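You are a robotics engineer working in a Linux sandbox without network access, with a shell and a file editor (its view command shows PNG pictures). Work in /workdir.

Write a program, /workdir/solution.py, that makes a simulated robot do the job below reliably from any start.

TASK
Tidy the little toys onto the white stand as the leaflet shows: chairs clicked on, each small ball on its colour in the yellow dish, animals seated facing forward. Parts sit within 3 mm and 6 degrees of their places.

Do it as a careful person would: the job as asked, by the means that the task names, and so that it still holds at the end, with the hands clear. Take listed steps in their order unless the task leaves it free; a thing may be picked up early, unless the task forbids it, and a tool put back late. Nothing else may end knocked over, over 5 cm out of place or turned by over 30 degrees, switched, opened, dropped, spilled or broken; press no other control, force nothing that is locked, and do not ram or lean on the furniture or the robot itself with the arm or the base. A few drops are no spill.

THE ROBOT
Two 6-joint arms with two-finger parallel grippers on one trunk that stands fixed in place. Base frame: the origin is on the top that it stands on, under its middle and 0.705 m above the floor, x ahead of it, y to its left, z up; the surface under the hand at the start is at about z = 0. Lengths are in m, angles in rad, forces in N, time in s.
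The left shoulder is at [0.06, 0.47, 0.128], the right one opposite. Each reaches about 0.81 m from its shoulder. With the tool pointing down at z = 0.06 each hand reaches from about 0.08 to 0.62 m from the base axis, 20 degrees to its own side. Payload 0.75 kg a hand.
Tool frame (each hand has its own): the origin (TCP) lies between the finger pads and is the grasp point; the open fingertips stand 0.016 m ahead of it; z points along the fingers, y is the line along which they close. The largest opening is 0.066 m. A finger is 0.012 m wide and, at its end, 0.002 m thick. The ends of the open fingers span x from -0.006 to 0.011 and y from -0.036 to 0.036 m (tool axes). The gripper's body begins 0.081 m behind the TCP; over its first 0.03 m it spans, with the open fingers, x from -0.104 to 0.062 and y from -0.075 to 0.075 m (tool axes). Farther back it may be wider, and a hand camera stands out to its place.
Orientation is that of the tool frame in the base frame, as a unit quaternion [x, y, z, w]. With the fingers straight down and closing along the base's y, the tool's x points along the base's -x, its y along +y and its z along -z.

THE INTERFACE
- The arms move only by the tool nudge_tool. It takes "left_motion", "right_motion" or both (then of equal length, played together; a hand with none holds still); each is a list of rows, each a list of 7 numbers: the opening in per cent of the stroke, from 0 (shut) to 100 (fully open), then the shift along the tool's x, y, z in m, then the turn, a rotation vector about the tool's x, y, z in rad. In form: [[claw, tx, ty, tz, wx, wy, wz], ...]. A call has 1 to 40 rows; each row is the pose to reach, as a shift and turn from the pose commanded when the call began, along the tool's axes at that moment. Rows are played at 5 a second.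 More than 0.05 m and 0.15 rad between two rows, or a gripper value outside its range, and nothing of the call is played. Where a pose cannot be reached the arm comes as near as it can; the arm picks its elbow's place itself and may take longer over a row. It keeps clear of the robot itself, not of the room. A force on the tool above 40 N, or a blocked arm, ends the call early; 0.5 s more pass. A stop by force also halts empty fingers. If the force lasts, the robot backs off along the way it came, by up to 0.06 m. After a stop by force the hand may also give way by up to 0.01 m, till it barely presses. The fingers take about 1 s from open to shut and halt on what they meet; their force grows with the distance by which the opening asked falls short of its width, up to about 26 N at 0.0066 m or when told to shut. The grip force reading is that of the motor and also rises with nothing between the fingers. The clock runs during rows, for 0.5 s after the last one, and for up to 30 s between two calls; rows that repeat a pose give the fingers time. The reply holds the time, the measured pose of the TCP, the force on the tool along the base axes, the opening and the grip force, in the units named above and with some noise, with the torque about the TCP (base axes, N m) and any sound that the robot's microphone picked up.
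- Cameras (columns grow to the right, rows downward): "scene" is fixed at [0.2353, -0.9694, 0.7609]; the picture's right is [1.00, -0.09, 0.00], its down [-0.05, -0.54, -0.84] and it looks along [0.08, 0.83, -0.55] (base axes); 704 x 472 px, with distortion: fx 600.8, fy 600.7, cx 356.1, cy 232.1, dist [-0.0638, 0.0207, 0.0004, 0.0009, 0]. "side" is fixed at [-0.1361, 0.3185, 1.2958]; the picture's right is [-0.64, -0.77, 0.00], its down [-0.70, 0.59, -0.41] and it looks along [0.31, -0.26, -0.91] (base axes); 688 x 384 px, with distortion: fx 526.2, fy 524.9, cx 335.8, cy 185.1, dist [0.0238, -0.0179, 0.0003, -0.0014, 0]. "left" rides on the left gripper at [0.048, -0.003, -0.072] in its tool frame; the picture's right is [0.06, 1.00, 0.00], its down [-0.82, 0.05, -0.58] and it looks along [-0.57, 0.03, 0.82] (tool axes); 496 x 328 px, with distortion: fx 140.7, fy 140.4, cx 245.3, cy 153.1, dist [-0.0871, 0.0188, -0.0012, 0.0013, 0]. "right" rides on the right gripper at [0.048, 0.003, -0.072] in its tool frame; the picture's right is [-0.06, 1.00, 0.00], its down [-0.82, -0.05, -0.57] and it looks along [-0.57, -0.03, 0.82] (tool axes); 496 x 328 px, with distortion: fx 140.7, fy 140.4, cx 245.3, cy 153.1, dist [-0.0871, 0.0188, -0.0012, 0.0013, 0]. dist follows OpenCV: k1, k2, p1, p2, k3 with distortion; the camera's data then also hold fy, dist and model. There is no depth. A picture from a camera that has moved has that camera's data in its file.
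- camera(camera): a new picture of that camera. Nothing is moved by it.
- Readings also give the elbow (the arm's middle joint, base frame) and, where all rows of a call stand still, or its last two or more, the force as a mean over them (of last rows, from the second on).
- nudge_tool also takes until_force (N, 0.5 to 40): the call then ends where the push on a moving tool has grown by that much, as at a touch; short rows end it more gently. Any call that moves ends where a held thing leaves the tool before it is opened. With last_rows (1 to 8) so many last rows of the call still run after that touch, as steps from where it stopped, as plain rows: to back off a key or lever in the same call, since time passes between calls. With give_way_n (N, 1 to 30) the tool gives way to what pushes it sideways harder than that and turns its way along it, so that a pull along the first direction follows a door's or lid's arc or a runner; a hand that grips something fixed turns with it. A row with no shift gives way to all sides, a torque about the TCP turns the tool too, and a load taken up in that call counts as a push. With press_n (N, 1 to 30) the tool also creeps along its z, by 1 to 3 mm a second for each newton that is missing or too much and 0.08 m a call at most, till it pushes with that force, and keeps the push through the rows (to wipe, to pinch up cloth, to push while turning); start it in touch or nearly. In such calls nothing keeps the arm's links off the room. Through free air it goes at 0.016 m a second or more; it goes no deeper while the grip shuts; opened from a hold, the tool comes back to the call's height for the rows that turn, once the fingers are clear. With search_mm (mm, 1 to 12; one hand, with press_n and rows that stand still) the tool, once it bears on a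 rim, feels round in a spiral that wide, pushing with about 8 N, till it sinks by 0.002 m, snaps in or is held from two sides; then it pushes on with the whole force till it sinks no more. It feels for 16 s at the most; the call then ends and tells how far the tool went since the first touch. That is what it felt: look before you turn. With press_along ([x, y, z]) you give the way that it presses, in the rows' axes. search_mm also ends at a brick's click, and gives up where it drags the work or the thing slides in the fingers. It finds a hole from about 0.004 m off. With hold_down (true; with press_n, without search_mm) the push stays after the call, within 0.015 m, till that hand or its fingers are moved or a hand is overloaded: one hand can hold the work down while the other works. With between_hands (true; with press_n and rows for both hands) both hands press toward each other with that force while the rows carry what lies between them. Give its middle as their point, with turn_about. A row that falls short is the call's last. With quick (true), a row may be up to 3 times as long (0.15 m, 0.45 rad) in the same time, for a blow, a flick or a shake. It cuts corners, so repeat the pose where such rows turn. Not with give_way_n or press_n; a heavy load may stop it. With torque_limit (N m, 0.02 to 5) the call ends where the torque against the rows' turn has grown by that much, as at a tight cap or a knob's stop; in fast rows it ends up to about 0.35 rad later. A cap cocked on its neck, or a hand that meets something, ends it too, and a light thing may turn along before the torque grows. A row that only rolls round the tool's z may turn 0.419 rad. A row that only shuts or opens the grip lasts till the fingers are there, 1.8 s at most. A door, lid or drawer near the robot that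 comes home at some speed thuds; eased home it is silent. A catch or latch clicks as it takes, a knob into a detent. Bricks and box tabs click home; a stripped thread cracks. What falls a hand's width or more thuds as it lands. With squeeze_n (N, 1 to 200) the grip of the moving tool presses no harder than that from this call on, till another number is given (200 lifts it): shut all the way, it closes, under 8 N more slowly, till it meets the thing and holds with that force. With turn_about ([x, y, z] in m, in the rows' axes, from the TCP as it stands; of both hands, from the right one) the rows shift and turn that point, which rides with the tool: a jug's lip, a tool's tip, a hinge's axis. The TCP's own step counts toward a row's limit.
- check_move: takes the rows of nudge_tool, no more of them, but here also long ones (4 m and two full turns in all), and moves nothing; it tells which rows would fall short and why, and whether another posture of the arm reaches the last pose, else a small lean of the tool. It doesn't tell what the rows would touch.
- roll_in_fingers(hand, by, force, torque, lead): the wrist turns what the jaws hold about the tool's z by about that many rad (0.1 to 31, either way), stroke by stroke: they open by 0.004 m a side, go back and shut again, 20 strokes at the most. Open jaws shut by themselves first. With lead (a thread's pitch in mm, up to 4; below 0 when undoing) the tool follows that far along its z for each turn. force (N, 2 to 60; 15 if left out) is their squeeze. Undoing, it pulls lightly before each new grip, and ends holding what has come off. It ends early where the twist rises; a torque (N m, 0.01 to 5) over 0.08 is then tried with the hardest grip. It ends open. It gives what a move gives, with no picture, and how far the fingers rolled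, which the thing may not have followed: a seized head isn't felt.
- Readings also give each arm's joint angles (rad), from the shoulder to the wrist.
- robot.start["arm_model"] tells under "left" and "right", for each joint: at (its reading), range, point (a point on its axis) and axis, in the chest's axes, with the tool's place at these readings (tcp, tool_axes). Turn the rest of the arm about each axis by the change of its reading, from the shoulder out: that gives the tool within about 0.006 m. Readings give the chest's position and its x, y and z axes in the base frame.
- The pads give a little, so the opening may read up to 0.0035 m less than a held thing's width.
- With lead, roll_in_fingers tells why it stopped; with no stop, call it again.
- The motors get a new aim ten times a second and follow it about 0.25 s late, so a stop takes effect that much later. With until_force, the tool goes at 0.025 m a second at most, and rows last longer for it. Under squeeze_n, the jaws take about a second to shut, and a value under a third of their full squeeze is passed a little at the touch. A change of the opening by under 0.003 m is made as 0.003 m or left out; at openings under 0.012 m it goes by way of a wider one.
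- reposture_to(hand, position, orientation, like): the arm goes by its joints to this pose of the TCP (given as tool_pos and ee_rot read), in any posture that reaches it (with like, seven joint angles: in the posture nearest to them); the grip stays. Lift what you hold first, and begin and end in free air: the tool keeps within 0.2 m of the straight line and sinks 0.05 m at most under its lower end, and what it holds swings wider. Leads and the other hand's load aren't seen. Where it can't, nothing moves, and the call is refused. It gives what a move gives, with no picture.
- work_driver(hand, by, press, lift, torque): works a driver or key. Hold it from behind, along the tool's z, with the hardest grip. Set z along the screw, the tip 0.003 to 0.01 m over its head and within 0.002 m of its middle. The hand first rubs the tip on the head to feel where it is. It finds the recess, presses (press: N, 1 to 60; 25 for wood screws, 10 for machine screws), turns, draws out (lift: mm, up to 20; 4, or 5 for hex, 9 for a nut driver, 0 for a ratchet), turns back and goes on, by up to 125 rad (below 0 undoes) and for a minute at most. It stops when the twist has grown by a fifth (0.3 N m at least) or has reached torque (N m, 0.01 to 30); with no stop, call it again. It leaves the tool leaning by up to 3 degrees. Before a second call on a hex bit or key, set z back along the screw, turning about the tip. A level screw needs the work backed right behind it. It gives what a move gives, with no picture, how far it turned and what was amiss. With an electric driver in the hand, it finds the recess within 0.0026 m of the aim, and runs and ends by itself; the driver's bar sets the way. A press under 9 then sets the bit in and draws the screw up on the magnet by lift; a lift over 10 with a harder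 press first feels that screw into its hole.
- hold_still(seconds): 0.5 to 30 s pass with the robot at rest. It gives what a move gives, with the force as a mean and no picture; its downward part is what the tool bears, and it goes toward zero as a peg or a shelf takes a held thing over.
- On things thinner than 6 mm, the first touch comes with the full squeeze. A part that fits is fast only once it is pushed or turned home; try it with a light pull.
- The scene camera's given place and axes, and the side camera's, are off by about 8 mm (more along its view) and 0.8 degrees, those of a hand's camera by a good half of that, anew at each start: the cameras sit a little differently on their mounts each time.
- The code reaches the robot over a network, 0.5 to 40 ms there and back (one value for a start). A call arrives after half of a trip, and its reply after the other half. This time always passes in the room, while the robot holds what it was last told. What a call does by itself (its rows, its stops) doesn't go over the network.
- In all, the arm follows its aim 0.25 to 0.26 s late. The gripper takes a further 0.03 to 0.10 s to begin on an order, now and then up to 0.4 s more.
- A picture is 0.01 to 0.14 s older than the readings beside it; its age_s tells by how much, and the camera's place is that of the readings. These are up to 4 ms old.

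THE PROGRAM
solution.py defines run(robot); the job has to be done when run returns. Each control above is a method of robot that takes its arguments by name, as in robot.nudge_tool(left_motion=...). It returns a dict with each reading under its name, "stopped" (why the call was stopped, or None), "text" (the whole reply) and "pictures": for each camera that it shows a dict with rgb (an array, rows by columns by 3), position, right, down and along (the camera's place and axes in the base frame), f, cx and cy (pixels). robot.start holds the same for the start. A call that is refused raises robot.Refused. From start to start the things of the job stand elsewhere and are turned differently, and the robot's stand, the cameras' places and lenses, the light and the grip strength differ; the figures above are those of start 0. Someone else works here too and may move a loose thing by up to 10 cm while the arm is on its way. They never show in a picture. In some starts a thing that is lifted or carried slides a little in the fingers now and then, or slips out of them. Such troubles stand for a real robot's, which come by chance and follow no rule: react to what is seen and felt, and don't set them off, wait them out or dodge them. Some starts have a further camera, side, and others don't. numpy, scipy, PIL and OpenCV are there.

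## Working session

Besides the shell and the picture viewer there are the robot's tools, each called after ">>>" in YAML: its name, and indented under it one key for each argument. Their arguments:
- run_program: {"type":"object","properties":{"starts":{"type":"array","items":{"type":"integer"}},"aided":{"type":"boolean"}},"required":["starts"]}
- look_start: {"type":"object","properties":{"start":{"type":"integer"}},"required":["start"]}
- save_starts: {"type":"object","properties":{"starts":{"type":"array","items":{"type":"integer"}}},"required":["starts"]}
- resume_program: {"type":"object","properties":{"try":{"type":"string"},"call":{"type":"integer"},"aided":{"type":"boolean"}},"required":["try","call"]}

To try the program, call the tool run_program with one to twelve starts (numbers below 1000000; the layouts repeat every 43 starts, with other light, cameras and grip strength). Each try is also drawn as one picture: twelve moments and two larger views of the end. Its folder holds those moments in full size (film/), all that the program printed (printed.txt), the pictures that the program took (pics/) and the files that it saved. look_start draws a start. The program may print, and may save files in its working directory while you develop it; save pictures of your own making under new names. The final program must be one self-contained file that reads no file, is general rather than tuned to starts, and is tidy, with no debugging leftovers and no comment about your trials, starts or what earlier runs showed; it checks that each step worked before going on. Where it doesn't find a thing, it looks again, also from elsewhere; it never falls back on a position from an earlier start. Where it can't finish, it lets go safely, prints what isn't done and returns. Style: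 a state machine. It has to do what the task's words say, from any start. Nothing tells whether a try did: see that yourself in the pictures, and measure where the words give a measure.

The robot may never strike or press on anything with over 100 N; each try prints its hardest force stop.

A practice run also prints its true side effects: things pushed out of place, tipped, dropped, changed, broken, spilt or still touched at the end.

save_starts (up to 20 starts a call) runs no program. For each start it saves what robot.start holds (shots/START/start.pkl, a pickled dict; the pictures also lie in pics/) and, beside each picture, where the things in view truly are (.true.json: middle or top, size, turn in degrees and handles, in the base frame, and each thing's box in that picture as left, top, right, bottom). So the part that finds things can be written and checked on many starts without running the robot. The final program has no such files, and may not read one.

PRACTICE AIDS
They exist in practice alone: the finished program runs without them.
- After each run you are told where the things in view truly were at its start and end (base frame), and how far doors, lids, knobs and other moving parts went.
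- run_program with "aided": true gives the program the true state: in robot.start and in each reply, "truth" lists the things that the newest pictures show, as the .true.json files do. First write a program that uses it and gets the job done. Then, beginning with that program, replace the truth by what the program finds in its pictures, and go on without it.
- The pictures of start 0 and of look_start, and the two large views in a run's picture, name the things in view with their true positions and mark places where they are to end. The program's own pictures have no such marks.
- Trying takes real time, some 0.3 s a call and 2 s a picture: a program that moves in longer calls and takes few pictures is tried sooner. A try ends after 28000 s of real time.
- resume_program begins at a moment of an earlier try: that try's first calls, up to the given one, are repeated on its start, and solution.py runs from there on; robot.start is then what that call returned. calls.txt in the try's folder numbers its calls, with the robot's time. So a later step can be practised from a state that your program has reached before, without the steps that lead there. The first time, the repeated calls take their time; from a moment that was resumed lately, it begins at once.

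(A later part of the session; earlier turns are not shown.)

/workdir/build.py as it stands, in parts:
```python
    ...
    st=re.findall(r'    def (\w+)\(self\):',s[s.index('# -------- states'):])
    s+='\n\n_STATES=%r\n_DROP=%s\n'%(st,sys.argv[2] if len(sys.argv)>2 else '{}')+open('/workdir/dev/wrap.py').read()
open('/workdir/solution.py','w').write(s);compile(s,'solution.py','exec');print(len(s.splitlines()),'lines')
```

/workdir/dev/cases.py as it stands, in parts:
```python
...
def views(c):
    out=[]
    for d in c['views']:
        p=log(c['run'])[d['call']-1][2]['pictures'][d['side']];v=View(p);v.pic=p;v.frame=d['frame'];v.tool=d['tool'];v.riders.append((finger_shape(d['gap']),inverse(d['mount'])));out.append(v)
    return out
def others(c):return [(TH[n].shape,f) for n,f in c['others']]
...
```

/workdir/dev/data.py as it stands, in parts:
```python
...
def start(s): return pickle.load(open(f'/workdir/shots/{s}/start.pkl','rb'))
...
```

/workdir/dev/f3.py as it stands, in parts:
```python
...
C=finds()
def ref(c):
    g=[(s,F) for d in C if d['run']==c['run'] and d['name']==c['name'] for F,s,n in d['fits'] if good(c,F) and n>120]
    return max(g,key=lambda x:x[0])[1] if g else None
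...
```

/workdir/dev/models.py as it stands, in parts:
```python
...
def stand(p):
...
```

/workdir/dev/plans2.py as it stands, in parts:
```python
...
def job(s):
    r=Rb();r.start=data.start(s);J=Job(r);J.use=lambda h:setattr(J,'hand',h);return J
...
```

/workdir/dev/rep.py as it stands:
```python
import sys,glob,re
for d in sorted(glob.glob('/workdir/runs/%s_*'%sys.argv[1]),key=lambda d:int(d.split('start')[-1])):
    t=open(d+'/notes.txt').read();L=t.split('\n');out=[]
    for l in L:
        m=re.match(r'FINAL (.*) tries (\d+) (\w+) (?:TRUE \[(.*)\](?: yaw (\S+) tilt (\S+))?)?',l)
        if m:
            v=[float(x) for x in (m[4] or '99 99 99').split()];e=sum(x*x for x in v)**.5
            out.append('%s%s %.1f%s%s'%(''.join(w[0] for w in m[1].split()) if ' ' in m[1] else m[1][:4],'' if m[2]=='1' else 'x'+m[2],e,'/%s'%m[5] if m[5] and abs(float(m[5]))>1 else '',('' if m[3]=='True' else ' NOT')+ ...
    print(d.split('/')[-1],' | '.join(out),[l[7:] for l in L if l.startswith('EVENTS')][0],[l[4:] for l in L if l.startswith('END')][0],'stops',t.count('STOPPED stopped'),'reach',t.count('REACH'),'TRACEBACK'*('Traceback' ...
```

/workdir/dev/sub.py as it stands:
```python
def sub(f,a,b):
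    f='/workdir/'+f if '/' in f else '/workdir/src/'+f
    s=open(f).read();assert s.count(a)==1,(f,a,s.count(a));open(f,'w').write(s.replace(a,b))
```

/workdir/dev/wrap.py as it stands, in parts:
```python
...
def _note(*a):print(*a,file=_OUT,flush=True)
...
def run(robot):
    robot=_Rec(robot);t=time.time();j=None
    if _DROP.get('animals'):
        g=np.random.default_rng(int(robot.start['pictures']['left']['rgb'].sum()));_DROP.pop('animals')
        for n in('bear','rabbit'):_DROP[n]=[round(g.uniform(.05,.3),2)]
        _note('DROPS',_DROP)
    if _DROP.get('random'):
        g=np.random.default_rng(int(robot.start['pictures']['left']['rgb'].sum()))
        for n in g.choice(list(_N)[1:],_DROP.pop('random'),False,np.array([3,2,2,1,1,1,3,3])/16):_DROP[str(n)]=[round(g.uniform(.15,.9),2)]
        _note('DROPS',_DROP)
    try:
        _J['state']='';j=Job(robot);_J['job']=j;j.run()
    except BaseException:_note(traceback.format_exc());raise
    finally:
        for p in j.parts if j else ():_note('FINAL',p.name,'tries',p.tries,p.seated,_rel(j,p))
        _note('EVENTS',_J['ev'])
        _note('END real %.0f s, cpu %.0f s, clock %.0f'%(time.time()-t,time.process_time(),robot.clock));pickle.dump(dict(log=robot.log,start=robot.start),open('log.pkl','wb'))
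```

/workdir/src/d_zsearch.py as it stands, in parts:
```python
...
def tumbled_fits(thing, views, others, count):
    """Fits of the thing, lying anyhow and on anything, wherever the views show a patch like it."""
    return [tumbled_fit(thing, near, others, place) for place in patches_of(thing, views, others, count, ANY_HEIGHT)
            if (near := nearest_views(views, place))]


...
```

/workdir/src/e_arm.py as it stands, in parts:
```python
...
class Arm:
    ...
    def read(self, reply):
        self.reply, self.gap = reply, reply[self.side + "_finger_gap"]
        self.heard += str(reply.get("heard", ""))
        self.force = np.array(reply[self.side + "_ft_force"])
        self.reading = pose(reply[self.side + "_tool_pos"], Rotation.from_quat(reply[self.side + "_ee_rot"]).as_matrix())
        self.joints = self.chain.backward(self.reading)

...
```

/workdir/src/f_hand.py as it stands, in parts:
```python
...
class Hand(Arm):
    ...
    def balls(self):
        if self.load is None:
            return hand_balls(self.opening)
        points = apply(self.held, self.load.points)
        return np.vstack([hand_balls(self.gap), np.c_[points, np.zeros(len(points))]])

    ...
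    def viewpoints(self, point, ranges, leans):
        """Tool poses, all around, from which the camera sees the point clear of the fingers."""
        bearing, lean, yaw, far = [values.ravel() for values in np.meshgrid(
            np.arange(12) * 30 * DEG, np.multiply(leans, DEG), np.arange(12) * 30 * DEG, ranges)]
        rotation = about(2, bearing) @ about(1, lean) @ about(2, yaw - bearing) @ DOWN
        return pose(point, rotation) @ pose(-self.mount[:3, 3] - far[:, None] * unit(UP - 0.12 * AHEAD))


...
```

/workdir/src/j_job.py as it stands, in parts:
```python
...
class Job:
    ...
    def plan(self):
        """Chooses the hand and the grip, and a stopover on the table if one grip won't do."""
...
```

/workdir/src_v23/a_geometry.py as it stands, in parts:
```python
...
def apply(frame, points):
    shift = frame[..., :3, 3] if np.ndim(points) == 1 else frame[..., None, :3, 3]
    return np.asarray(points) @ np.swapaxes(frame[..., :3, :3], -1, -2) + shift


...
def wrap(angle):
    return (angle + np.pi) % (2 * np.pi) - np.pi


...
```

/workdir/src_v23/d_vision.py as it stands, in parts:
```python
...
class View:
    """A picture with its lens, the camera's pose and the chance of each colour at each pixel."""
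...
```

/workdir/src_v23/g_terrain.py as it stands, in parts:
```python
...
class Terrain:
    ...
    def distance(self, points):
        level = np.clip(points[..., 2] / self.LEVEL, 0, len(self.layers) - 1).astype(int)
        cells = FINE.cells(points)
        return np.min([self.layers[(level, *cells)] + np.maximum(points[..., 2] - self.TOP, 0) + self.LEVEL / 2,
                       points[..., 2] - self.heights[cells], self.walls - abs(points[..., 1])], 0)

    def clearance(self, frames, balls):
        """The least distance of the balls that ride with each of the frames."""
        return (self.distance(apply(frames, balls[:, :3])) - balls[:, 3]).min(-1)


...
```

>>> run_program:
  starts: [0,3,5,9,13,21,35,38,41,42]
  aided: true

```text
start 0: the program ran to its end; ended at 947 s after 394 calls; force stops 0; side effects: none; picture: runs/025_start0/film.png
truly, at the start (base frame, m): white toy stand middle [0.303, 0.039, 0.022], turned -79.0 degrees; little yellow dish middle [0.257, 0.343, 0.017], turned -68.0 degrees; small pink spiky ball middle [0.256, -0.121, 0.029], turned 145.0 degrees; small blue spiky ball middle [0.219, -0.224, 0.029], turned -90.0 degrees; small green spiky ball middle [0.35, -0.142, 0.03], turned -90.0 degrees; little brown bear middle [0.405, -0.203, 0.042], turned -75.0 degrees; little white rabbit middle [0.42, -0.131, 0.052], turned 66.0 degrees; little red chair middle [0.294, 0.211, 0.028], turned -81.0 degrees; little blue chair middle [0.206, 0.216, 0.028], turned -113.0 degrees; tray of little toys middle [0.35, -0.172, 0.007], turned -90.0 degrees; green stacking ring middle [0.365, -0.315, 0.009], turned -90.0 degrees; yellow stacking ring middle [0.5, -0.325, 0.061], turned -90.0 degrees; orange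 stacking ring middle [0.5, -0.325, 0.043], turned -90.0 degrees; blue stacking ring middle [0.285, -0.37, 0.009], turned -90.0 degrees; red stacking ring middle [0.5, -0.325, 0.025], turned -90.0 degrees; ring stacker middle [0.5, -0.325, 0.072], turned -90.0 degrees
truly, at the end (base frame, m): white toy stand middle [0.304, 0.038, 0.022], turned -80.0 degrees; little yellow dish middle [0.267, 0.031, 0.039], turned -79.0 degrees; small pink spiky ball middle [0.243, 0.059, 0.056], turned 63.0 degrees; small blue spiky ball middle [0.255, -0.004, 0.056], turned -48.0 degrees; small green spiky ball middle [0.303, 0.038, 0.056], turned 60.0 degrees; little brown bear middle [0.358, 0.09, 0.086], turned -80.0 degrees; little white rabbit middle [0.373, 0.009, 0.097], turned -80.0 degrees; little red chair middle [0.362, 0.091, 0.05], turned -80.0 degrees; little blue chair middle [0.377, 0.008, 0.05], turned -80.0 degrees; blue stacking ring middle [0.285, -0.37, 0.009], turned -90.0 degrees; red cube block middle [0.33, -0.44, 0.016], turned -90.0 degrees; blue cylinder block middle [0.308, -0.493, 0.019], turned -73.0 degrees; tray of little chairs middle [0.255, 0.293, 0.007], turned -93.0 degrees; green stacking ring middle [0.365, -0.315, 0.009], turned -90.0 degrees; yellow triangle block middle [0.335, -0.543, 0.019], turned -56.0 degrees; shape sorter lid middle [0.463, -0.515, 0.089], turned to -0.0 degrees (shut 0.0, open 115.0)
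truly, parts that move: shape sorter lid turns from 0 (shut) to 115 (open) degrees: -0 at the start, -0 to -0 on the way, -0 at the end; left birch drawer slides from 0 (shut) to 304 (open) mm: 0 at the start, 0 to 0 on the way, 0 at the end; top grey drawer slides from 0 (shut) to 296 (open) mm: 0 at the start, 0 to 0 on the way, 0 at the end
All toys are in place.

start 3: the program ran to its end; ended at 1141 s after 394 calls; force stops 0; side effects: none; picture: runs/025_start3/film.png
truly, at the start (base frame, m): white toy stand middle [0.345, 0.122, 0.022], turned 89.0 degrees; little yellow dish middle [0.267, 0.409, 0.017], turned -66.0 degrees; small pink spiky ball middle [0.241, -0.164, 0.029], turned 162.0 degrees; small blue spiky ball middle [0.463, -0.132, 0.029], turned -164.0 degrees; small green spiky ball middle [0.306, -0.087, 0.029], turned -82.0 degrees; little brown bear middle [0.197, -0.013, 0.037], turned -127.0 degrees; little white rabbit middle [0.493, 0.023, 0.047], turned -86.0 degrees; little red chair middle [0.26, 0.265, 0.028], turned 105.0 degrees; little blue chair middle [0.166, 0.176, 0.023], turned -6.0 degrees; tray of little toys middle [0.35, -0.122, 0.007], turned -90.0 degrees; green stacking ring middle [0.365, -0.265, 0.009], turned -90.0 degrees; yellow stacking ring middle [0.5, -0.275, 0.061], turned -90.0 degrees; orange stacking ring middle [0.5, -0.275, 0.043], turned -90.0 degrees; red stacking ring middle [0.5, -0.275, 0.025], turned -90.0 degrees; tray of little chairs middle [0.266, 0.359, 0.007], turned -91.0 degrees; blue stacking ring middle [0.285, -0.32, 0.009], turned -90.0 degrees
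truly, at the end (base frame, m): white toy stand middle [0.346, 0.121, 0.022], turned 89.0 degrees; little yellow dish middle [0.384, 0.12, 0.039], turned 89.0 degrees; small pink spiky ball middle [0.402, 0.087, 0.056], turned 5.0 degrees; small blue spiky ball middle [0.403, 0.151, 0.056], turned -168.0 degrees; small green spiky ball middle [0.347, 0.12, 0.056], turned 166.0 degrees; little brown bear middle [0.284, 0.08, 0.086], turned 89.0 degrees; little white rabbit middle [0.522, 0.088, 0.02], turned -21.0 degrees; little red chair middle [0.279, 0.08, 0.05], turned 89.0 degrees; little blue chair middle [0.281, 0.164, 0.05], turned 90.0 degrees; blue cylinder block middle [0.308, -0.443, 0.019], turned -73.0 degrees; tray of little chairs middle [0.266, 0.359, 0.007], turned -91.0 degrees; red cube block middle [0.33, -0.39, 0.016], turned -90.0 degrees; blue stacking ring middle [0.285, -0.32, 0.009], turned -90.0 degrees; yellow triangle block middle [0.335, -0.493, 0.019], turned -56.0 degrees; green hexagon block middle [0.308, -0.549, 0.019], turned -39.0 degrees; shape sorter lid middle [0.463, -0.465, 0.089], turned to -0.0 degrees (shut 0.0, open 115.0)
truly, parts that move: shape sorter lid turns from 0 (shut) to 115 (open) degrees: -0 at the start, -0 to -0 on the way, -0 at the end; left birch drawer slides from 0 (shut) to 304 (open) mm: 0 at the start, 0 to 0 on the way, 0 at the end; top grey drawer slides from 0 (shut) to 296 (open) mm: 0 at the start, 0 to 0 on the way, 0 at the end
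Not in place: rabbit

start 5: the program ran to its end; ended at 969 s after 385 calls; force stops 0; side effects: none; picture: runs/025_start5/film.png
truly, at the start (base frame, m): white toy stand middle [0.325, 0.075, 0.022], turned 87.0 degrees; little yellow dish middle [0.293, 0.369, 0.017], turned -68.0 degrees; small pink spiky ball middle [0.288, -0.07, 0.024], turned 137.0 degrees; small blue spiky ball middle [0.488, 0.062, 0.024], turned 173.0 degrees; small green spiky ball middle [0.343, -0.21, 0.029], turned -29.0 degrees; little brown bear middle [0.462, -0.059, 0.037], turned -42.0 degrees; little white rabbit middle [0.449, -0.187, 0.052], turned -168.0 degrees; little red chair middle [0.33, 0.236, 0.028], turned -81.0 degrees; little blue chair middle [0.242, 0.241, 0.028], turned -113.0 degrees; tray of little toys middle [0.35, -0.172, 0.007], turned -90.0 degrees; green stacking ring middle [0.365, -0.315, 0.009], turned -90.0 degrees; yellow stacking ring middle [0.5, -0.325, 0.061], turned -90.0 degrees; blue stacking ring middle [0.285, -0.37, 0.009], turned -90.0 degrees; orange stacking ring middle [0.5, -0.325, 0.043], turned -90.0 degrees; red stacking ring middle [0.5, -0.325, 0.025], turned -90.0 degrees; tray of little chairs middle [0.291, 0.319, 0.007], turned -93.0 degrees
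truly, at the end (base frame, m): white toy stand middle [0.324, 0.076, 0.022], turned 87.0 degrees; little yellow dish middle [0.361, 0.074, 0.039], turned 87.0 degrees; small pink spiky ball middle [0.378, 0.041, 0.056], turned -6.0 degrees; small blue spiky ball middle [0.382, 0.105, 0.056], turned -110.0 degrees; small green spiky ball middle [0.325, 0.077, 0.056], turned -79.0 degrees; little brown bear middle [0.259, 0.038, 0.086], turned 85.0 degrees; little white rabbit middle [0.265, 0.122, 0.097], turned 87.0 degrees; little red chair middle [0.256, 0.038, 0.05], turned 88.0 degrees; little blue chair middle [0.261, 0.122, 0.05], turned 87.0 degrees; blue stacking ring middle [0.285, -0.37, 0.009], turned -90.0 degrees; red cube block middle [0.33, -0.44, 0.016], turned -90.0 degrees; blue cylinder block middle [0.308, -0.493, 0.019], turned -73.0 degrees; tray of little chairs middle [0.291, 0.319, 0.007], turned -93.0 degrees; green stacking ring middle [0.365, -0.315, 0.009], turned -90.0 degrees; yellow triangle block middle [0.335, -0.543, 0.019], turned -56.0 degrees; shape sorter lid middle [0.463, -0.515, 0.089], turned to -0.0 degrees (shut 0.0, open 115.0)
truly, parts that move: shape sorter lid turns from 0 (shut) to 115 (open) degrees: -0 at the start, -0 to -0 on the way, -0 at the end; top grey drawer slides from 0 (shut) to 296 (open) mm: 0 at the start, 0 to 0 on the way, 0 at the end
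All toys are in place.

start 9: the program ran to its end; ended at 955 s after 376 calls; force stops 0; side effects: none; picture: runs/025_start9/film.png
truly, at the start (base frame, m): white toy stand middle [0.281, 0.036, 0.022], turned -82.0 degrees; little yellow dish middle [0.271, 0.336, 0.017], turned -62.0 degrees; small pink spiky ball middle [0.439, -0.165, 0.029], turned -117.0 degrees; small blue spiky ball middle [0.273, -0.141, 0.029], turned 103.0 degrees; small green spiky ball middle [0.36, -0.195, 0.029], turned 177.0 degrees; little brown bear middle [0.41, -0.13, 0.042], turned -87.0 degrees; little white rabbit middle [0.471, 0.088, 0.047], turned 145.0 degrees; little red chair middle [0.322, 0.202, 0.028], turned 172.0 degrees; little blue chair middle [0.227, 0.185, 0.028], turned 37.0 degrees; tray of little chairs middle [0.274, 0.285, 0.007], turned -87.0 degrees; tray of little toys middle [0.341, -0.165, 0.007], turned -91.0 degrees; teal fish ball middle [0.478, 0.384, 0.052], turned -90.0 degrees; green stacking ring middle [0.365, -0.315, 0.009], turned -90.0 degrees; toy corner leaflet middle [0.653, -0.035, 0.133], turned -91.0 degrees; green and orange spiky ball middle [0.579, 0.369, 0.059], turned 11.0 degrees; blue stacking ring middle [0.285, -0.37, 0.009], turned -90.0 degrees
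truly, at the end (base frame, m): white toy stand middle [0.281, 0.035, 0.022], turned -82.0 degrees; little yellow dish middle [0.244, 0.03, 0.039], turned -82.0 degrees; small pink spiky ball middle [0.221, 0.059, 0.056], turned 58.0 degrees; small blue spiky ball middle [0.23, -0.005, 0.056], turned 39.0 degrees; small green spiky ball middle [0.281, 0.035, 0.056], turned -144.0 degrees; little brown bear middle [0.336, 0.086, 0.086], turned -82.0 degrees; little white rabbit middle [0.348, 0.003, 0.097], turned -83.0 degrees; little red chair middle [0.34, 0.086, 0.05], turned -83.0 degrees; little blue chair middle [0.352, 0.003, 0.05], turned -81.0 degrees; blue stacking ring middle [0.285, -0.37, 0.009], turned -90.0 degrees; red cube block middle [0.33, -0.44, 0.016], turned -90.0 degrees; blue cylinder block middle [0.308, -0.493, 0.019], turned -73.0 degrees; tray of little chairs middle [0.274, 0.285, 0.007], turned -87.0 degrees; green stacking ring middle [0.365, -0.315, 0.009], turned -90.0 degrees; yellow triangle block middle [0.335, -0.543, 0.019], turned -56.0 degrees; shape sorter lid middle [0.463, -0.515, 0.089], turned to -0.0 degrees (shut 0.0, open 115.0)
truly, parts that move: shape sorter lid turns from 0 (shut) to 115 (open) degrees: -0 at the start, -0 to -0 on the way, -0 at the end
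All toys are in place.

start 13: the program ran to its end; ended at 1088 s after 419 calls; force stops 0; side effects: none; picture: runs/025_start13/film.png
truly, at the start (base frame, m): white toy stand middle [0.289, 0.051, 0.022], turned -70.0 degrees; little yellow dish middle [0.291, 0.371, 0.017], turned -70.0 degrees; small pink spiky ball middle [0.234, -0.138, 0.03], turned -88.0 degrees; small blue spiky ball middle [0.451, -0.21, 0.029], turned 95.0 degrees; small green spiky ball middle [0.309, -0.124, 0.029], turned 21.0 degrees; little brown bear middle [0.433, -0.145, 0.042], turned -153.0 degrees; little white rabbit middle [0.465, 0.121, 0.047], turned 45.0 degrees; little red chair middle [0.324, 0.238, 0.028], turned -83.0 degrees; little blue chair middle [0.237, 0.245, 0.028], turned -115.0 degrees; tray of little toys middle [0.355, -0.164, 0.007], turned -88.0 degrees; tray of little chairs middle [0.287, 0.321, 0.007], turned -95.0 degrees; green stacking ring middle [0.365, -0.315, 0.009], turned -90.0 degrees; yellow stacking ring middle [0.5, -0.325, 0.061], turned -90.0 degrees; orange stacking ring middle [0.5, -0.325, 0.043], turned -90.0 degrees; toy corner leaflet middle [0.635, -0.045, 0.133], turned -90.0 degrees; teal fish ball middle [0.478, 0.384, 0.052], turned -90.0 degrees
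truly, at the end (base frame, m): white toy stand middle [0.289, 0.051, 0.022], turned -70.0 degrees; little yellow dish middle [0.254, 0.038, 0.039], turned -70.0 degrees; small pink spiky ball middle [0.225, 0.062, 0.056], turned 61.0 degrees; small blue spiky ball middle [0.247, 0.001, 0.056], turned 105.0 degrees; small green spiky ball middle [0.288, 0.051, 0.056], turned 52.0 degrees; little brown bear middle [0.333, 0.112, 0.086], turned -70.0 degrees; little white rabbit middle [0.362, 0.033, 0.097], turned -70.0 degrees; little red chair middle [0.337, 0.113, 0.05], turned -70.0 degrees; little blue chair middle [0.366, 0.035, 0.05], turned -70.0 degrees; blue stacking ring middle [0.285, -0.37, 0.009], turned -90.0 degrees; red cube block middle [0.33, -0.44, 0.016], turned -90.0 degrees; blue cylinder block middle [0.308, -0.493, 0.019], turned -73.0 degrees; tray of little chairs middle [0.287, 0.321, 0.007], turned -95.0 degrees; green stacking ring middle [0.365, -0.315, 0.009], turned -90.0 degrees; yellow triangle block middle [0.335, -0.543, 0.019], turned -56.0 degrees; shape sorter lid middle [0.463, -0.515, 0.089], turned to -0.0 degrees (shut 0.0, open 115.0)
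truly, parts that move: shape sorter lid turns from 0 (shut) to 115 (open) degrees: -0 at the start, -0 to -0 on the way, -0 at the end; left birch drawer slides from 0 (shut) to 304 (open) mm: 0 at the start, 0 to 0 on the way, 0 at the end; top grey drawer slides from 0 (shut) to 296 (open) mm: 0 at the start, 0 to 0 on the way, 0 at the end
All toys are in place.

start 21: the program did not end by itself; ended at 838 s after 340 calls; force stops 0; side effects: none; picture: runs/025_start21/film.png
truly, at the start (base frame, m): white toy stand middle [0.359, 0.03, 0.022], turned 93.0 degrees; little yellow dish middle [0.268, 0.373, 0.017], turned -67.0 degrees; small pink spiky ball middle [0.068, -0.185, 0.024], turned -89.0 degrees; small blue spiky ball middle [0.29, -0.202, 0.03], turned -90.0 degrees; small green spiky ball middle [0.381, -0.194, 0.029], turned 4.0 degrees; little brown bear middle [0.478, -0.22, 0.042], turned -70.0 degrees; little white rabbit middle [0.465, -0.141, 0.052], turned -102.0 degrees; little red chair middle [0.229, 0.226, 0.028], turned 119.0 degrees; little blue chair middle [0.166, 0.13, 0.023], turned -180.0 degrees; tray of little toys middle [0.35, -0.172, 0.007], turned -90.0 degrees; green stacking ring middle [0.365, -0.315, 0.009], turned -90.0 degrees; blue stacking ring middle [0.285, -0.37, 0.009], turned -90.0 degrees; yellow stacking ring middle [0.5, -0.325, 0.061], turned -90.0 degrees; orange stacking ring middle [0.5, -0.325, 0.043], turned -90.0 degrees; red stacking ring middle [0.5, -0.325, 0.025], turned -90.0 degrees; ring stacker middle [0.5, -0.325, 0.072], turned -90.0 degrees
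truly, at the end (base frame, m): white toy stand middle [0.359, 0.029, 0.022], turned 93.0 degrees; little yellow dish middle [0.398, 0.031, 0.039], turned 93.0 degrees; small pink spiky ball middle [0.418, 0.0, 0.056], turned -32.0 degrees; small blue spiky ball middle [0.414, 0.064, 0.056], turned -26.0 degrees; small green spiky ball middle [0.361, 0.029, 0.056], turned -134.0 degrees; little brown bear middle [0.095, -0.046, 0.02], turned -99.0 degrees; little white rabbit middle [0.295, 0.068, 0.097], turned 93.0 degrees; little red chair middle [0.295, -0.016, 0.05], turned 93.0 degrees; little blue chair middle [0.291, 0.068, 0.05], turned 93.0 degrees; left birch drawer middle [0.081, -0.156, -0.114], slid to 0.0 (shut 0.0, open 0.304); tray of little chairs middle [0.266, 0.323, 0.007], turned -92.0 degrees; tray of little toys middle [0.35, -0.173, 0.007], turned -90.0 degrees; teal fish ball middle [0.478, 0.384, 0.052], turned -90.0 degrees; pink and blue spiky ball middle [0.536, 0.469, 0.059], turned 13.0 degrees; blue stacking ring middle [0.285, -0.37, 0.009], turned -90.0 degrees; green stacking ring middle [0.365, -0.315, 0.009], turned -90.0 degrees
truly, parts that move: shape sorter lid turns from 0 (shut) to 115 (open) degrees: -0 at the start, -0 to -0 on the way, -0 at the end; left birch drawer slides from 0 (shut) to 304 (open) mm: 0 at the start, 0 to 0 on the way, 0 at the end

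start 35: the program ran to its end; ended at 997 s after 425 calls; force stops 1, the hardest at 40 N; side effects: none; picture: runs/025_start35/film.png
truly, at the start (base frame, m): white toy stand middle [0.291, 0.074, 0.022], turned -82.0 degrees; little yellow dish middle [0.278, 0.371, 0.017], turned -65.0 degrees; small pink spiky ball middle [0.215, -0.192, 0.029], turned 60.0 degrees; small blue spiky ball middle [0.429, -0.168, 0.029], turned -65.0 degrees; small green spiky ball middle [0.35, -0.142, 0.03], turned -90.0 degrees; little brown bear middle [0.475, -0.003, 0.037], turned -1.0 degrees; little white rabbit middle [0.424, -0.218, 0.052], turned 66.0 degrees; little red chair middle [0.323, 0.222, 0.028], turned 140.0 degrees; little blue chair middle [0.234, 0.241, 0.028], turned -110.0 degrees; tray of little toys middle [0.35, -0.172, 0.007], turned -90.0 degrees; green stacking ring middle [0.365, -0.315, 0.009], turned -90.0 degrees; tray of little chairs middle [0.278, 0.321, 0.007], turned -90.0 degrees; blue stacking ring middle [0.285, -0.37, 0.009], turned -90.0 degrees; red stacking ring middle [0.5, -0.325, 0.025], turned -90.0 degrees; ring stacker middle [0.5, -0.325, 0.072], turned -90.0 degrees; teal fish ball middle [0.478, 0.384, 0.052], turned -90.0 degrees
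truly, at the end (base frame, m): white toy stand middle [0.291, 0.074, 0.022], turned -82.0 degrees; little yellow dish middle [0.253, 0.069, 0.039], turned -81.0 degrees; small pink spiky ball middle [0.23, 0.097, 0.056], turned -28.0 degrees; small blue spiky ball middle [0.24, 0.034, 0.056], turned 77.0 degrees; small green spiky ball middle [0.29, 0.074, 0.056], turned 8.0 degrees; little brown bear middle [0.347, 0.125, 0.086], turned -83.0 degrees; little white rabbit middle [0.357, 0.04, 0.097], turned -82.0 degrees; little red chair middle [0.35, 0.124, 0.05], turned -81.0 degrees; little blue chair middle [0.362, 0.041, 0.05], turned -82.0 degrees; blue stacking ring middle [0.285, -0.37, 0.009], turned -90.0 degrees; tray of little chairs middle [0.278, 0.321, 0.007], turned -90.0 degrees; red cube block middle [0.33, -0.44, 0.016], turned -90.0 degrees; blue cylinder block middle [0.308, -0.493, 0.019], turned -73.0 degrees; yellow triangle block middle [0.335, -0.543, 0.019], turned -56.0 degrees; green stacking ring middle [0.365, -0.315, 0.009], turned -90.0 degrees; shape sorter lid middle [0.463, -0.515, 0.089], turned to -0.0 degrees (shut 0.0, open 115.0)
truly, parts that move: shape sorter lid turns from 0 (shut) to 115 (open) degrees: -0 at the start, -0 to -0 on the way, -0 at the end; top grey drawer slides from 0 (shut) to 296 (open) mm: 0 at the start, 0 to 0 on the way, 0 at the end
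All toys are in place.

start 38: the program ran to its end; ended at 922 s after 366 calls; force stops 0; side effects: none; picture: runs/025_start38/film.png
truly, at the start (base frame, m): white toy stand middle [0.286, 0.048, 0.022], turned -7.0 degrees; little yellow dish middle [0.296, 0.372, 0.017], turned -66.0 degrees; small pink spiky ball middle [0.23, -0.142, 0.03], turned -90.0 degrees; small blue spiky ball middle [0.29, -0.202, 0.03], turned -90.0 degrees; small green spiky ball middle [0.35, -0.142, 0.03], turned -90.0 degrees; little brown bear middle [0.453, 0.001, 0.037], turned 10.0 degrees; little white rabbit middle [0.487, -0.121, 0.052], turned -29.0 degrees; little red chair middle [0.338, 0.242, 0.028], turned -79.0 degrees; little blue chair middle [0.25, 0.243, 0.028], turned -111.0 degrees; tray of little toys middle [0.35, -0.172, 0.007], turned -90.0 degrees; tray of little chairs middle [0.296, 0.322, 0.007], turned -91.0 degrees; green stacking ring middle [0.365, -0.315, 0.009], turned -90.0 degrees; yellow stacking ring middle [0.5, -0.325, 0.061], turned -90.0 degrees; orange stacking ring middle [0.5, -0.325, 0.043], turned -90.0 degrees; red stacking ring middle [0.5, -0.325, 0.025], turned -90.0 degrees; blue stacking ring middle [0.285, -0.37, 0.009], turned -90.0 degrees
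truly, at the end (base frame, m): white toy stand middle [0.286, 0.048, 0.022], turned -7.0 degrees; little yellow dish middle [0.281, 0.01, 0.039], turned -7.0 degrees; small pink spiky ball middle [0.247, -0.004, 0.056], turned 83.0 degrees; small blue spiky ball middle [0.31, -0.012, 0.056], turned 32.0 degrees; small green spiky ball middle [0.286, 0.047, 0.056], turned -19.0 degrees; little brown bear middle [0.252, 0.114, 0.086], turned -7.0 degrees; little white rabbit middle [0.336, 0.103, 0.097], turned -8.0 degrees; little red chair middle [0.253, 0.119, 0.05], turned -7.0 degrees; little blue chair middle [0.336, 0.108, 0.05], turned -6.0 degrees; blue stacking ring middle [0.285, -0.37, 0.009], turned -90.0 degrees; red cube block middle [0.33, -0.44, 0.016], turned -90.0 degrees; blue cylinder block middle [0.308, -0.493, 0.019], turned -73.0 degrees; tray of little chairs middle [0.296, 0.322, 0.007], turned -91.0 degrees; green stacking ring middle [0.365, -0.315, 0.009], turned -90.0 degrees; yellow triangle block middle [0.335, -0.543, 0.019], turned -56.0 degrees; shape sorter lid middle [0.463, -0.515, 0.089], turned to -0.0 degrees (shut 0.0, open 115.0)
truly, parts that move: shape sorter lid turns from 0 (shut) to 115 (open) degrees: -0 at the start, -0 to -0 on the way, -0 at the end; left birch drawer slides from 0 (shut) to 304 (open) mm: 0 at the start, 0 to 0 on the way, 0 at the end
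All toys are in place.

start 41: the program ran to its end; ended at 1006 s after 388 calls; force stops 0; side effects: none; picture: runs/025_start41/film.png
truly, at the start (base frame, m): white toy stand middle [0.375, 0.048, 0.022], turned 109.0 degrees; little yellow dish middle [0.28, 0.375, 0.017], turned -65.0 degrees; small pink spiky ball middle [0.245, -0.178, 0.029], turned 35.0 degrees; small blue spiky ball middle [0.29, -0.202, 0.03], turned -90.0 degrees; small green spiky ball middle [0.35, -0.142, 0.03], turned -90.0 degrees; little brown bear middle [0.357, -0.222, 0.042], turned -141.0 degrees; little white rabbit middle [0.285, -0.13, 0.052], turned 77.0 degrees; little red chair middle [0.324, 0.245, 0.028], turned -78.0 degrees; little blue chair middle [0.156, 0.203, 0.023], turned -43.0 degrees; yellow stacking ring middle [0.5, -0.325, 0.061], turned -90.0 degrees; green stacking ring middle [0.365, -0.315, 0.009], turned -90.0 degrees; orange stacking ring middle [0.5, -0.325, 0.043], turned -90.0 degrees; tray of little toys middle [0.35, -0.172, 0.007], turned -90.0 degrees; red stacking ring middle [0.5, -0.325, 0.025], turned -90.0 degrees; ring stacker middle [0.5, -0.325, 0.072], turned -90.0 degrees; blue stacking ring middle [0.285, -0.37, 0.009], turned -90.0 degrees
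truly, at the end (base frame, m): white toy stand middle [0.375, 0.049, 0.022], turned 109.0 degrees; little yellow dish middle [0.411, 0.061, 0.039], turned 109.0 degrees; small pink spiky ball middle [0.438, 0.037, 0.056], turned 14.0 degrees; small blue spiky ball middle [0.418, 0.098, 0.056], turned 22.0 degrees; small green spiky ball middle [0.376, 0.049, 0.056], turned 137.0 degrees; little brown bear middle [0.329, -0.01, 0.086], turned 108.0 degrees; little white rabbit middle [0.302, 0.068, 0.097], turned 108.0 degrees; little red chair middle [0.326, -0.012, 0.05], turned 109.0 degrees; little blue chair middle [0.299, 0.067, 0.05], turned 108.0 degrees; blue stacking ring middle [0.285, -0.37, 0.009], turned -90.0 degrees; red cube block middle [0.33, -0.44, 0.016], turned -90.0 degrees; blue cylinder block middle [0.308, -0.493, 0.019], turned -73.0 degrees; tray of little chairs middle [0.28, 0.325, 0.007], turned -90.0 degrees; green stacking ring middle [0.365, -0.315, 0.009], turned -90.0 degrees; yellow triangle block middle [0.335, -0.543, 0.019], turned -56.0 degrees; shape sorter lid middle [0.463, -0.515, 0.089], turned to -0.0 degrees (shut 0.0, open 115.0)
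truly, parts that move: shape sorter lid turns from 0 (shut) to 115 (open) degrees: -0 at the start, -0 to -0 on the way, -0 at the end; left birch drawer slides from 0 (shut) to 304 (open) mm: 0 at the start, 0 to 0 on the way, 0 at the end; top grey drawer slides from 0 (shut) to 296 (open) mm: 0 at the start, 0 to 0 on the way, 0 at the end
All toys are in place.

start 42: the program ran to its end; ended at 1126 s after 417 calls; force stops 0; side effects: none; picture: runs/025_start42/film.png
truly, at the start (base frame, m): white toy stand middle [0.374, 0.057, 0.022], turned -115.0 degrees; little yellow dish middle [0.28, 0.375, 0.017], turned -65.0 degrees; small pink spiky ball middle [0.284, -0.126, 0.029], turned -31.0 degrees; small blue spiky ball middle [0.198, 0.075, 0.024], turned 3.0 degrees; small green spiky ball middle [0.352, -0.205, 0.029], turned 132.0 degrees; little brown bear middle [0.405, -0.203, 0.042], turned -75.0 degrees; little white rabbit middle [0.245, -0.21, 0.052], turned 150.0 degrees; little red chair middle [0.324, 0.245, 0.028], turned -78.0 degrees; little blue chair middle [0.159, 0.23, 0.023], turned -47.0 degrees; tray of little toys middle [0.35, -0.172, 0.007], turned -90.0 degrees; tray of little chairs middle [0.28, 0.325, 0.007], turned -90.0 degrees; teal fish ball middle [0.478, 0.384, 0.052], turned -90.0 degrees; green stacking ring middle [0.365, -0.315, 0.009], turned -90.0 degrees; toy corner leaflet middle [0.635, -0.032, 0.133], turned -91.0 degrees; blue stacking ring middle [0.285, -0.37, 0.009], turned -90.0 degrees; yellow stacking ring middle [0.5, -0.325, 0.061], turned -90.0 degrees
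truly, at the end (base frame, m): white toy stand middle [0.374, 0.057, 0.022], turned -115.0 degrees; little yellow dish middle [0.34, 0.072, 0.039], turned -114.0 degrees; small pink spiky ball middle [0.336, 0.109, 0.056], turned -60.0 degrees; small blue spiky ball middle [0.31, 0.051, 0.056], turned -28.0 degrees; small green spiky ball middle [0.374, 0.057, 0.056], turned -20.0 degrees; little brown bear middle [0.449, 0.07, 0.086], turned -115.0 degrees; little white rabbit middle [0.413, -0.007, 0.097], turned -115.0 degrees; little red chair middle [0.452, 0.068, 0.05], turned -114.0 degrees; little blue chair middle [0.417, -0.009, 0.05], turned -115.0 degrees; blue stacking ring middle [0.285, -0.37, 0.009], turned -90.0 degrees; red cube block middle [0.33, -0.44, 0.016], turned -90.0 degrees; blue cylinder block middle [0.308, -0.493, 0.019], turned -73.0 degrees; tray of little chairs middle [0.28, 0.325, 0.007], turned -90.0 degrees; green stacking ring middle [0.365, -0.315, 0.009], turned -90.0 degrees; yellow triangle block middle [0.335, -0.543, 0.019], turned -56.0 degrees; shape sorter lid middle [0.463, -0.515, 0.089], turned to -0.0 degrees (shut 0.0, open 115.0)
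truly, parts that move: shape sorter lid turns from 0 (shut) to 115 (open) degrees: -0 at the start, -0 to -0 on the way, -0 at the end
All toys are in place.
```

```bash
cd /workdir; python dev/rep.py 025; tail -40 runs/025_start21/notes.txt | cut -c1-220; cat runs/025_start21/printed.txt | tail; ls runs/025_start21
```

```text
025_start0 bc 0.8 | rc 0.5 | dish 0.7 | bb 1.3 | pb 0.8 | gb 0.3 | rabbx2 1.7 | bearx4 0.4 ['feel:red chair', 'recover:rabbit', 'let_go:rabbit', 'find:rabbit', 'recover:bear', 'let_go:bear', 'find:bear'] real 1260 s, cpu 160 s, clock 947 stops 1 reach 0 
025_start3 bc 0.5 | rc 0.5 | dish 0.5 | bb 1.1 | pbx2 1.0 | gb 1.0 | rabbx17 256.1/-110 NOT tilt91 | bearx3 1.1 ['feel:blue chair', 'recover:rabbit', 'let_go:rabbit', 'find:rabbit', 'find:rabbit', 'find:rabbit', 'find:rabbit', 'find:rabbit', 'recover:bear', 'let_go:bear', 'find:bear'] real 1551 s, cpu 296 s, clock 1141 stops 1 reach 0 
025_start5 bcx2 1.0 | rc 0.6 | dish 1.0 | bb 0.2 | pb 0.7 | gb 1.1 | rabbx3 1.3 | bearx3 1.1/-2 ['recover:blue chair', 'let_go:blue chair', 'find:blue chair', 'feel:red chair', 'recover:rabbit', 'let_go:rabbit', 'find:rabbit', 'recover:bear', 'let_go:bear', 'find:bear'] real 1239 s, cpu 155 s, clock 969 stops 2 reach 0 
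025_start9 bc 0.6 | rc 0.7 | dish 0.8 | bb 0.7 | pb 0.5 | gb 1.0 | rabbx3 1.1 | bearx3 1.1 ['feel:red chair', 'recover:rabbit', 'let_go:rabbit', 'find:rabbit', 'recover:bear', 'let_go:bear', 'find:bear'] real 1248 s, cpu 165 s, clock 955 stops 1 reach 0 
025_start13 bc 1.2 | rc 0.5 | dish 0.8 | bb 0.6 | pb 0.3 | gb 0.4 | rabbx3 0.5 | bearx6 0.5 ['recover:rabbit', 'let_go:rabbit', 'find:rabbit', 'recover:bear', 'let_go:bear', 'find:bear', 'recover:bear', 'let_go:bear', 'find:bear', 'recover:bear', 'let_go:bear', 'find:bear'] real 1401 s, cpu 206 s, clock 1088 stops 2 reach 0 
   settle True 1 [ 0.5  0.2  0.2 -0.2 -0.5 -0.1]
GRASP bear right call 302 t 709
   gap 35.3
CARRY bear right call 304 t 715
   fit bear sc 0.67 sup 0.81 n 155 [-0.1 -0.2 -0.1 -0.4  0.1  0.5] 
   call 307 HEARD thud STOPPED None
   DROPPED
RECOVER bear right call 308 t 722
CARRY bear right call 308 t 722
LET_GO bear right call 308 t 722
FIND bear right call 310 t 727
   fit bear sc 0.59 sup 0.75 n 234 (array([ 482.2, -181.2,   23.7]), 89) 
   fit bear sc 0.59 sup 0.75 n 234 (array([ 482.2, -181.2,   23.6]), 89) 
   fit bear sc 0.59 sup 0.75 n 233 (array([ 482.2, -181.2,   23.7]), 89) 
   fit bear sc 0.59 sup 0.75 n 236 (array([ 482.3, -181.2,   23.5]), 89) 
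   fit bear sc 0.59 sup 0.75 n 236 (array([ 482.2, -181.2,   23.7]), 89) 
   fit bear sc 0.59 sup 0.75 n 235 (array([ 482.3, -181.2,   23.4]), 89) 
   fit bear sc 0.59 sup 0.75 n 233 (array([ 482.2, -181.2,   23.7]), 89) 
   fit bear sc 0.58 sup 0.75 n 234 (array([ 482.1, -181.2,   23.7]), 89) 
   fit bear sc 0.58 sup 0.75 n 233 (array([ 482.1, -181.2,   23.7]), 89) 
   fit bear sc 0.59 sup 0.75 n 235 (array([ 482.1, -181.2,   23.7]), 89) 
   found at [ 482.1 -181.2   23.7] tilt 89 {'centre': [0.481, -0.151, 0.025], 'yaw': -10.0, 'tilt': 90}
PLAN bear right call 319 t 764
   grip lean 90 head 160 stopover [ 60.7 -40.   20.1]
APPROACH bear right call 319 t 764
   fit bear sc 0.57 sup 0.71 n 97 [-1.4  0.   0.1 -0.1 -0.1 -0.4] 
   fit bear sc 0.54 sup 0.65 n 98 [-0.4 -0.2  0.6 -0.2 -0.1 -0.1] 
   fit bear sc 0.51 sup 0.61 n 115 [-0.4 -0.2  1.  -0.4 -0.  -0.4] 
   settle True 2 [-0.4 -0.4 -0.6  0.5  0.3 -0. ]
GRASP bear right call 328 t 807
   gap 33.1
CARRY bear right call 330 t 814
   fit bear sc 0.55 sup 0.67 n 119 [ 1.  -0.   0.4 -0.5  1.9 -0.6] 
   to stopover [ 60.7 -40.   20.1]
LOWER bear right call 333 t 826
   fit bear sc 0.55 sup 0.64 n 119 [-0.   0.1  0.  -0.2 -0.1  0.1] EST [-10.9 241.1  35.7  49.  -85.7  74.3] TRUE [-20.1 205.4   5.6] yaw 165 tilt 89
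   push from [ 1.7  0.1 13.2  0.2 -0.1  0.1] to [ 0.3  0.4  3.4  0.1 -0.1  0.1] f [-0.3  0.5  6.7]
RELEASE bear right call 336 t 832
   fit bear sc 0.62 sup 0.74 n 118  EST [-11.1 241.5 -28.9  50.1 -86.2  74.1] TRUE [-19.1 205.3 -57.4] yaw 168 tilt 90
PLAN bear right call 340 t 838
calls.txt
film
film.png
notes.txt
pics
printed.txt
solution.pyTraceback (most recent call last):
  File "/workdir/dev/rep.py", line 9, in <module>
    print(d.split('/')[-1],' | '.join(out),[l[7:] for l in L if l.startswith('EVENTS')][0],[l[4:] for l in L if l.startswith('END')][0],'stops',t.count('STOPPED stopped'),'reach',t.count('REACH'),'TRACEBACK'*('Traceback' in t))
                                           ~~~~~~~~~~~~~~~~~~~~~~~~~~~~~~~~~~~~~~~~~~~~^^^
IndexError: list index out of range
```

```bash
cd /workdir && tail -5 runs/025_start21/calls.txt | cut -c1-250; wc -c runs/025_start21/printed.txt; free -m; cat /sys/fs/cgroup/memory.max /sys/fs/cgroup/memory.events /sys/fs/cgroup/memory.peak 2>/dev/null; dmesg 2>/dev/null | tail -3; cat > dev/mem.py <<'EOF'
import sys;sys.path.insert(0,'/workdir/dev')
import tracemalloc
from plans2 import *
for i in (22,):
    c=C[i];R=ref(c);J=job(int(c['run'].split('start')[1])%43)
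    J.ground=c['ground'];J.smooth=J.ground<.006;O=dict(c['others']);J.stand.frame=c['stand']
    for p in J.parts:p.frame=O.get(p.name)
    p=[p for p in J.parts if p.name==c['name']][0];p.frame=R;J.part=p
    tracemalloc.start();t=time.time();J.plan();print('plan',tracemalloc.get_traced_memory()[1]/1e6,time.time()-t)
    V=views(C[23]);tracemalloc.reset_peak();a=tracemalloc.get_traced_memory()[0];tumbled_fits(p,V,others(c),1);print('tumble',(tracemalloc.get_traced_memory()[1]-a)/1e6,'views',a/1e6,len(V))
    tracemalloc.reset_peak();J.hand.viewpoints(np.array([.3,0,0]),(.2,.3),(0,18,35));View(V[0].pic);print('view',(tracemalloc.get_traced_memory()[1]-a)/1e6)
EOF
python dev/mem.py
```

```text
336 831.7 s nudge_tool
337 832.6 s nudge_tool
338 834.9 s nudge_tool
339 837.9 s nudge_tool
340 837.9 s camera
0 runs/025_start21/printed.txt
               total        used        free      shared  buff/cache   available
Mem:            3984         361        3570          13         286        3623
Swap:              0           0           0
plan 637.327888 1.3099079132080078
tumble 48.476681 views 167.731566 9
view 40.366461
```

```bash
cd /workdir && python - <<'EOF'
import sys;sys.path.insert(0,'/workdir/dev')
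from sub import sub
sub('g_terrain.py','''        return (self.distance(apply(frames, balls[:, :3])) - balls[:, 3]).min(-1)
''','''        groups = np.array_split(balls, 16)
        return np.min([(self.distance(apply(frames, group[:, :3])) - group[:, 3]).min(-1) for group in groups], 0)
''')
sub('dev/wrap.py',"_note('END real %.0f s, cpu %.0f s, clock %.0f'%(time.time()-t,time.process_time(),robot.clock))","import resource;_note('END real %.0f s, cpu %.0f s, clock %.0f, %.0f MB'%(time.time()-t,time.process_time(),robot.clock,resource.getrusage(0).ru_maxrss/1e3),resource.getrlimit(resource.RLIMIT_AS),resource.getrlimit(resource.RLIMIT_CPU))")
sub('dev/rep.py',"    t=open(d+'/notes.txt').read();","    t=open(d+'/notes.txt').read();t+='' if 'EVENTS' in t else '\\nEVENTS CUT\\nEND';")
EOF
python dev/mem.py; python dev/rep.py 025 | tail -5; cat dev/sec.sh; grep -n "STOPPED stopped\|REACH" runs/025_*/notes.txt | cut -c1-260
```

```text
plan 125.950786 1.550069808959961
tumble 48.476818 views 167.732888 9
view 40.370976
025_start21  CUT  stops 1 reach 0 
025_start35 bc 0.8 | rc 1.0 | dish 0.6 | bb 0.7 | pb 1.1 | gb 0.2 | rabbx4 1.9 | bearx4 0.9 ['recover:rabbit', 'let_go:rabbit', 'find:rabbit', 'recover:bear', 'let_go:bear', 'find:bear', 'recover:bear', 'recover:bear', 'let_go:bear', 'find:bear'] real 1267 s, cpu 149 s, clock 997 stops 2 reach 0 
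025_start38 bc 0.6 | rc 0.8 | dish 0.6 | bb 0.9 | pb 0.4 | gb 0.2 | rabbx2 1.9 | bearx4 1.0 ['recover:rabbit', 'let_go:rabbit', 'find:rabbit', 'recover:bear', 'let_go:bear', 'find:bear'] real 1235 s, cpu 174 s, clock 922 stops 0 reach 0 
025_start41 bcx2 0.4 | rc 0.5 | dish 0.6 | bb 0.4 | pb 0.8 | gb 0.4 | rabbx3 0.8 | bearx3 1.4 ['find:blue chair', 'recover:rabbit', 'let_go:rabbit', 'find:rabbit', 'recover:bear', 'let_go:bear', 'find:bear'] real 1268 s, cpu 158 s, clock 1006 stops 0 reach 0 
025_start42 bcx2 1.1 | rc 1.0 | dish 1.2 | bb 1.1 | pb 1.0 | gb 1.0 | rabbx5 0.6 | bearx4 1.6 ['recover:blue chair', 'let_go:blue chair', 'find:blue chair', 'recover:rabbit', 'let_go:rabbit', 'find:rabbit', 'find:rabbit', 'recover:bear', 'let_go:bear', 'find:bear', 'find:bear'] real 1422 s, cpu 229 s, clock 1126 stops 1 reach 0 
awk -v a="$2" -v b="$3" '$0~a{f=1} $0~b{f=0} f' /workdir/runs/$1/notes.txt | grep -v "settle True" | grep -v "^   fit.*array" | cut -c1-175 | sed 's/  */ /g;s/\[ /[/g;s/ call [0-9]* t [0-9]*//'
runs/025_start0/notes.txt:58:   call 109 HEARD snap STOPPED stopped in row 2 (left hand): it sank and bears again, or is held from two sides; the commanded pose is now the measured one
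runs/025_start13/notes.txt:249:   call 309 HEARD None STOPPED stopped in row 14 (right hand): the held thing left the tool; the commanded pose is now the measured one
runs/025_start13/notes.txt:269:   call 329 HEARD None STOPPED stopped in row 19 (right hand): the held thing left the tool; the commanded pose is now the measured one
runs/025_start21/notes.txt:78:   call 120 HEARD None STOPPED stopped in row 2 (left hand): it sank and bears again, or is held from two sides; the commanded pose is now the measured one
runs/025_start3/notes.txt:32:   call 68 HEARD snap STOPPED stopped in row 2 (left hand): it sank and bears again, or is held from two sides; the commanded pose is now the measured one
runs/025_start35/notes.txt:270:   call 358 HEARD None STOPPED stopped in row 6 (left hand): the force on the tool passed its limit at 40 N (the readings are from after the stop); the commanded pose is now the measured one
runs/025_start35/notes.txt:280:   call 374 HEARD None STOPPED stopped in row 15 (right hand): the held thing left the tool; the commanded pose is now the measured one
runs/025_start42/notes.txt:22:   call 54 HEARD None STOPPED stopped in row 14 (left hand): the held thing left the tool; the commanded pose is now the measured one
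runs/025_start5/notes.txt:24:   call 59 HEARD None STOPPED stopped in row 6 (left hand): the held thing left the tool; the commanded pose is now the measured one
runs/025_start5/notes.txt:80:   call 118 HEARD snap STOPPED stopped in row 2 (left hand): it sank and bears again, or is held from two sides; the commanded pose is now the measured one
runs/025_start9/notes.txt:55:   call 90 HEARD snap STOPPED stopped in row 2 (left hand): it sank and bears again, or is held from two sides; the commanded pose is now the measured one
```

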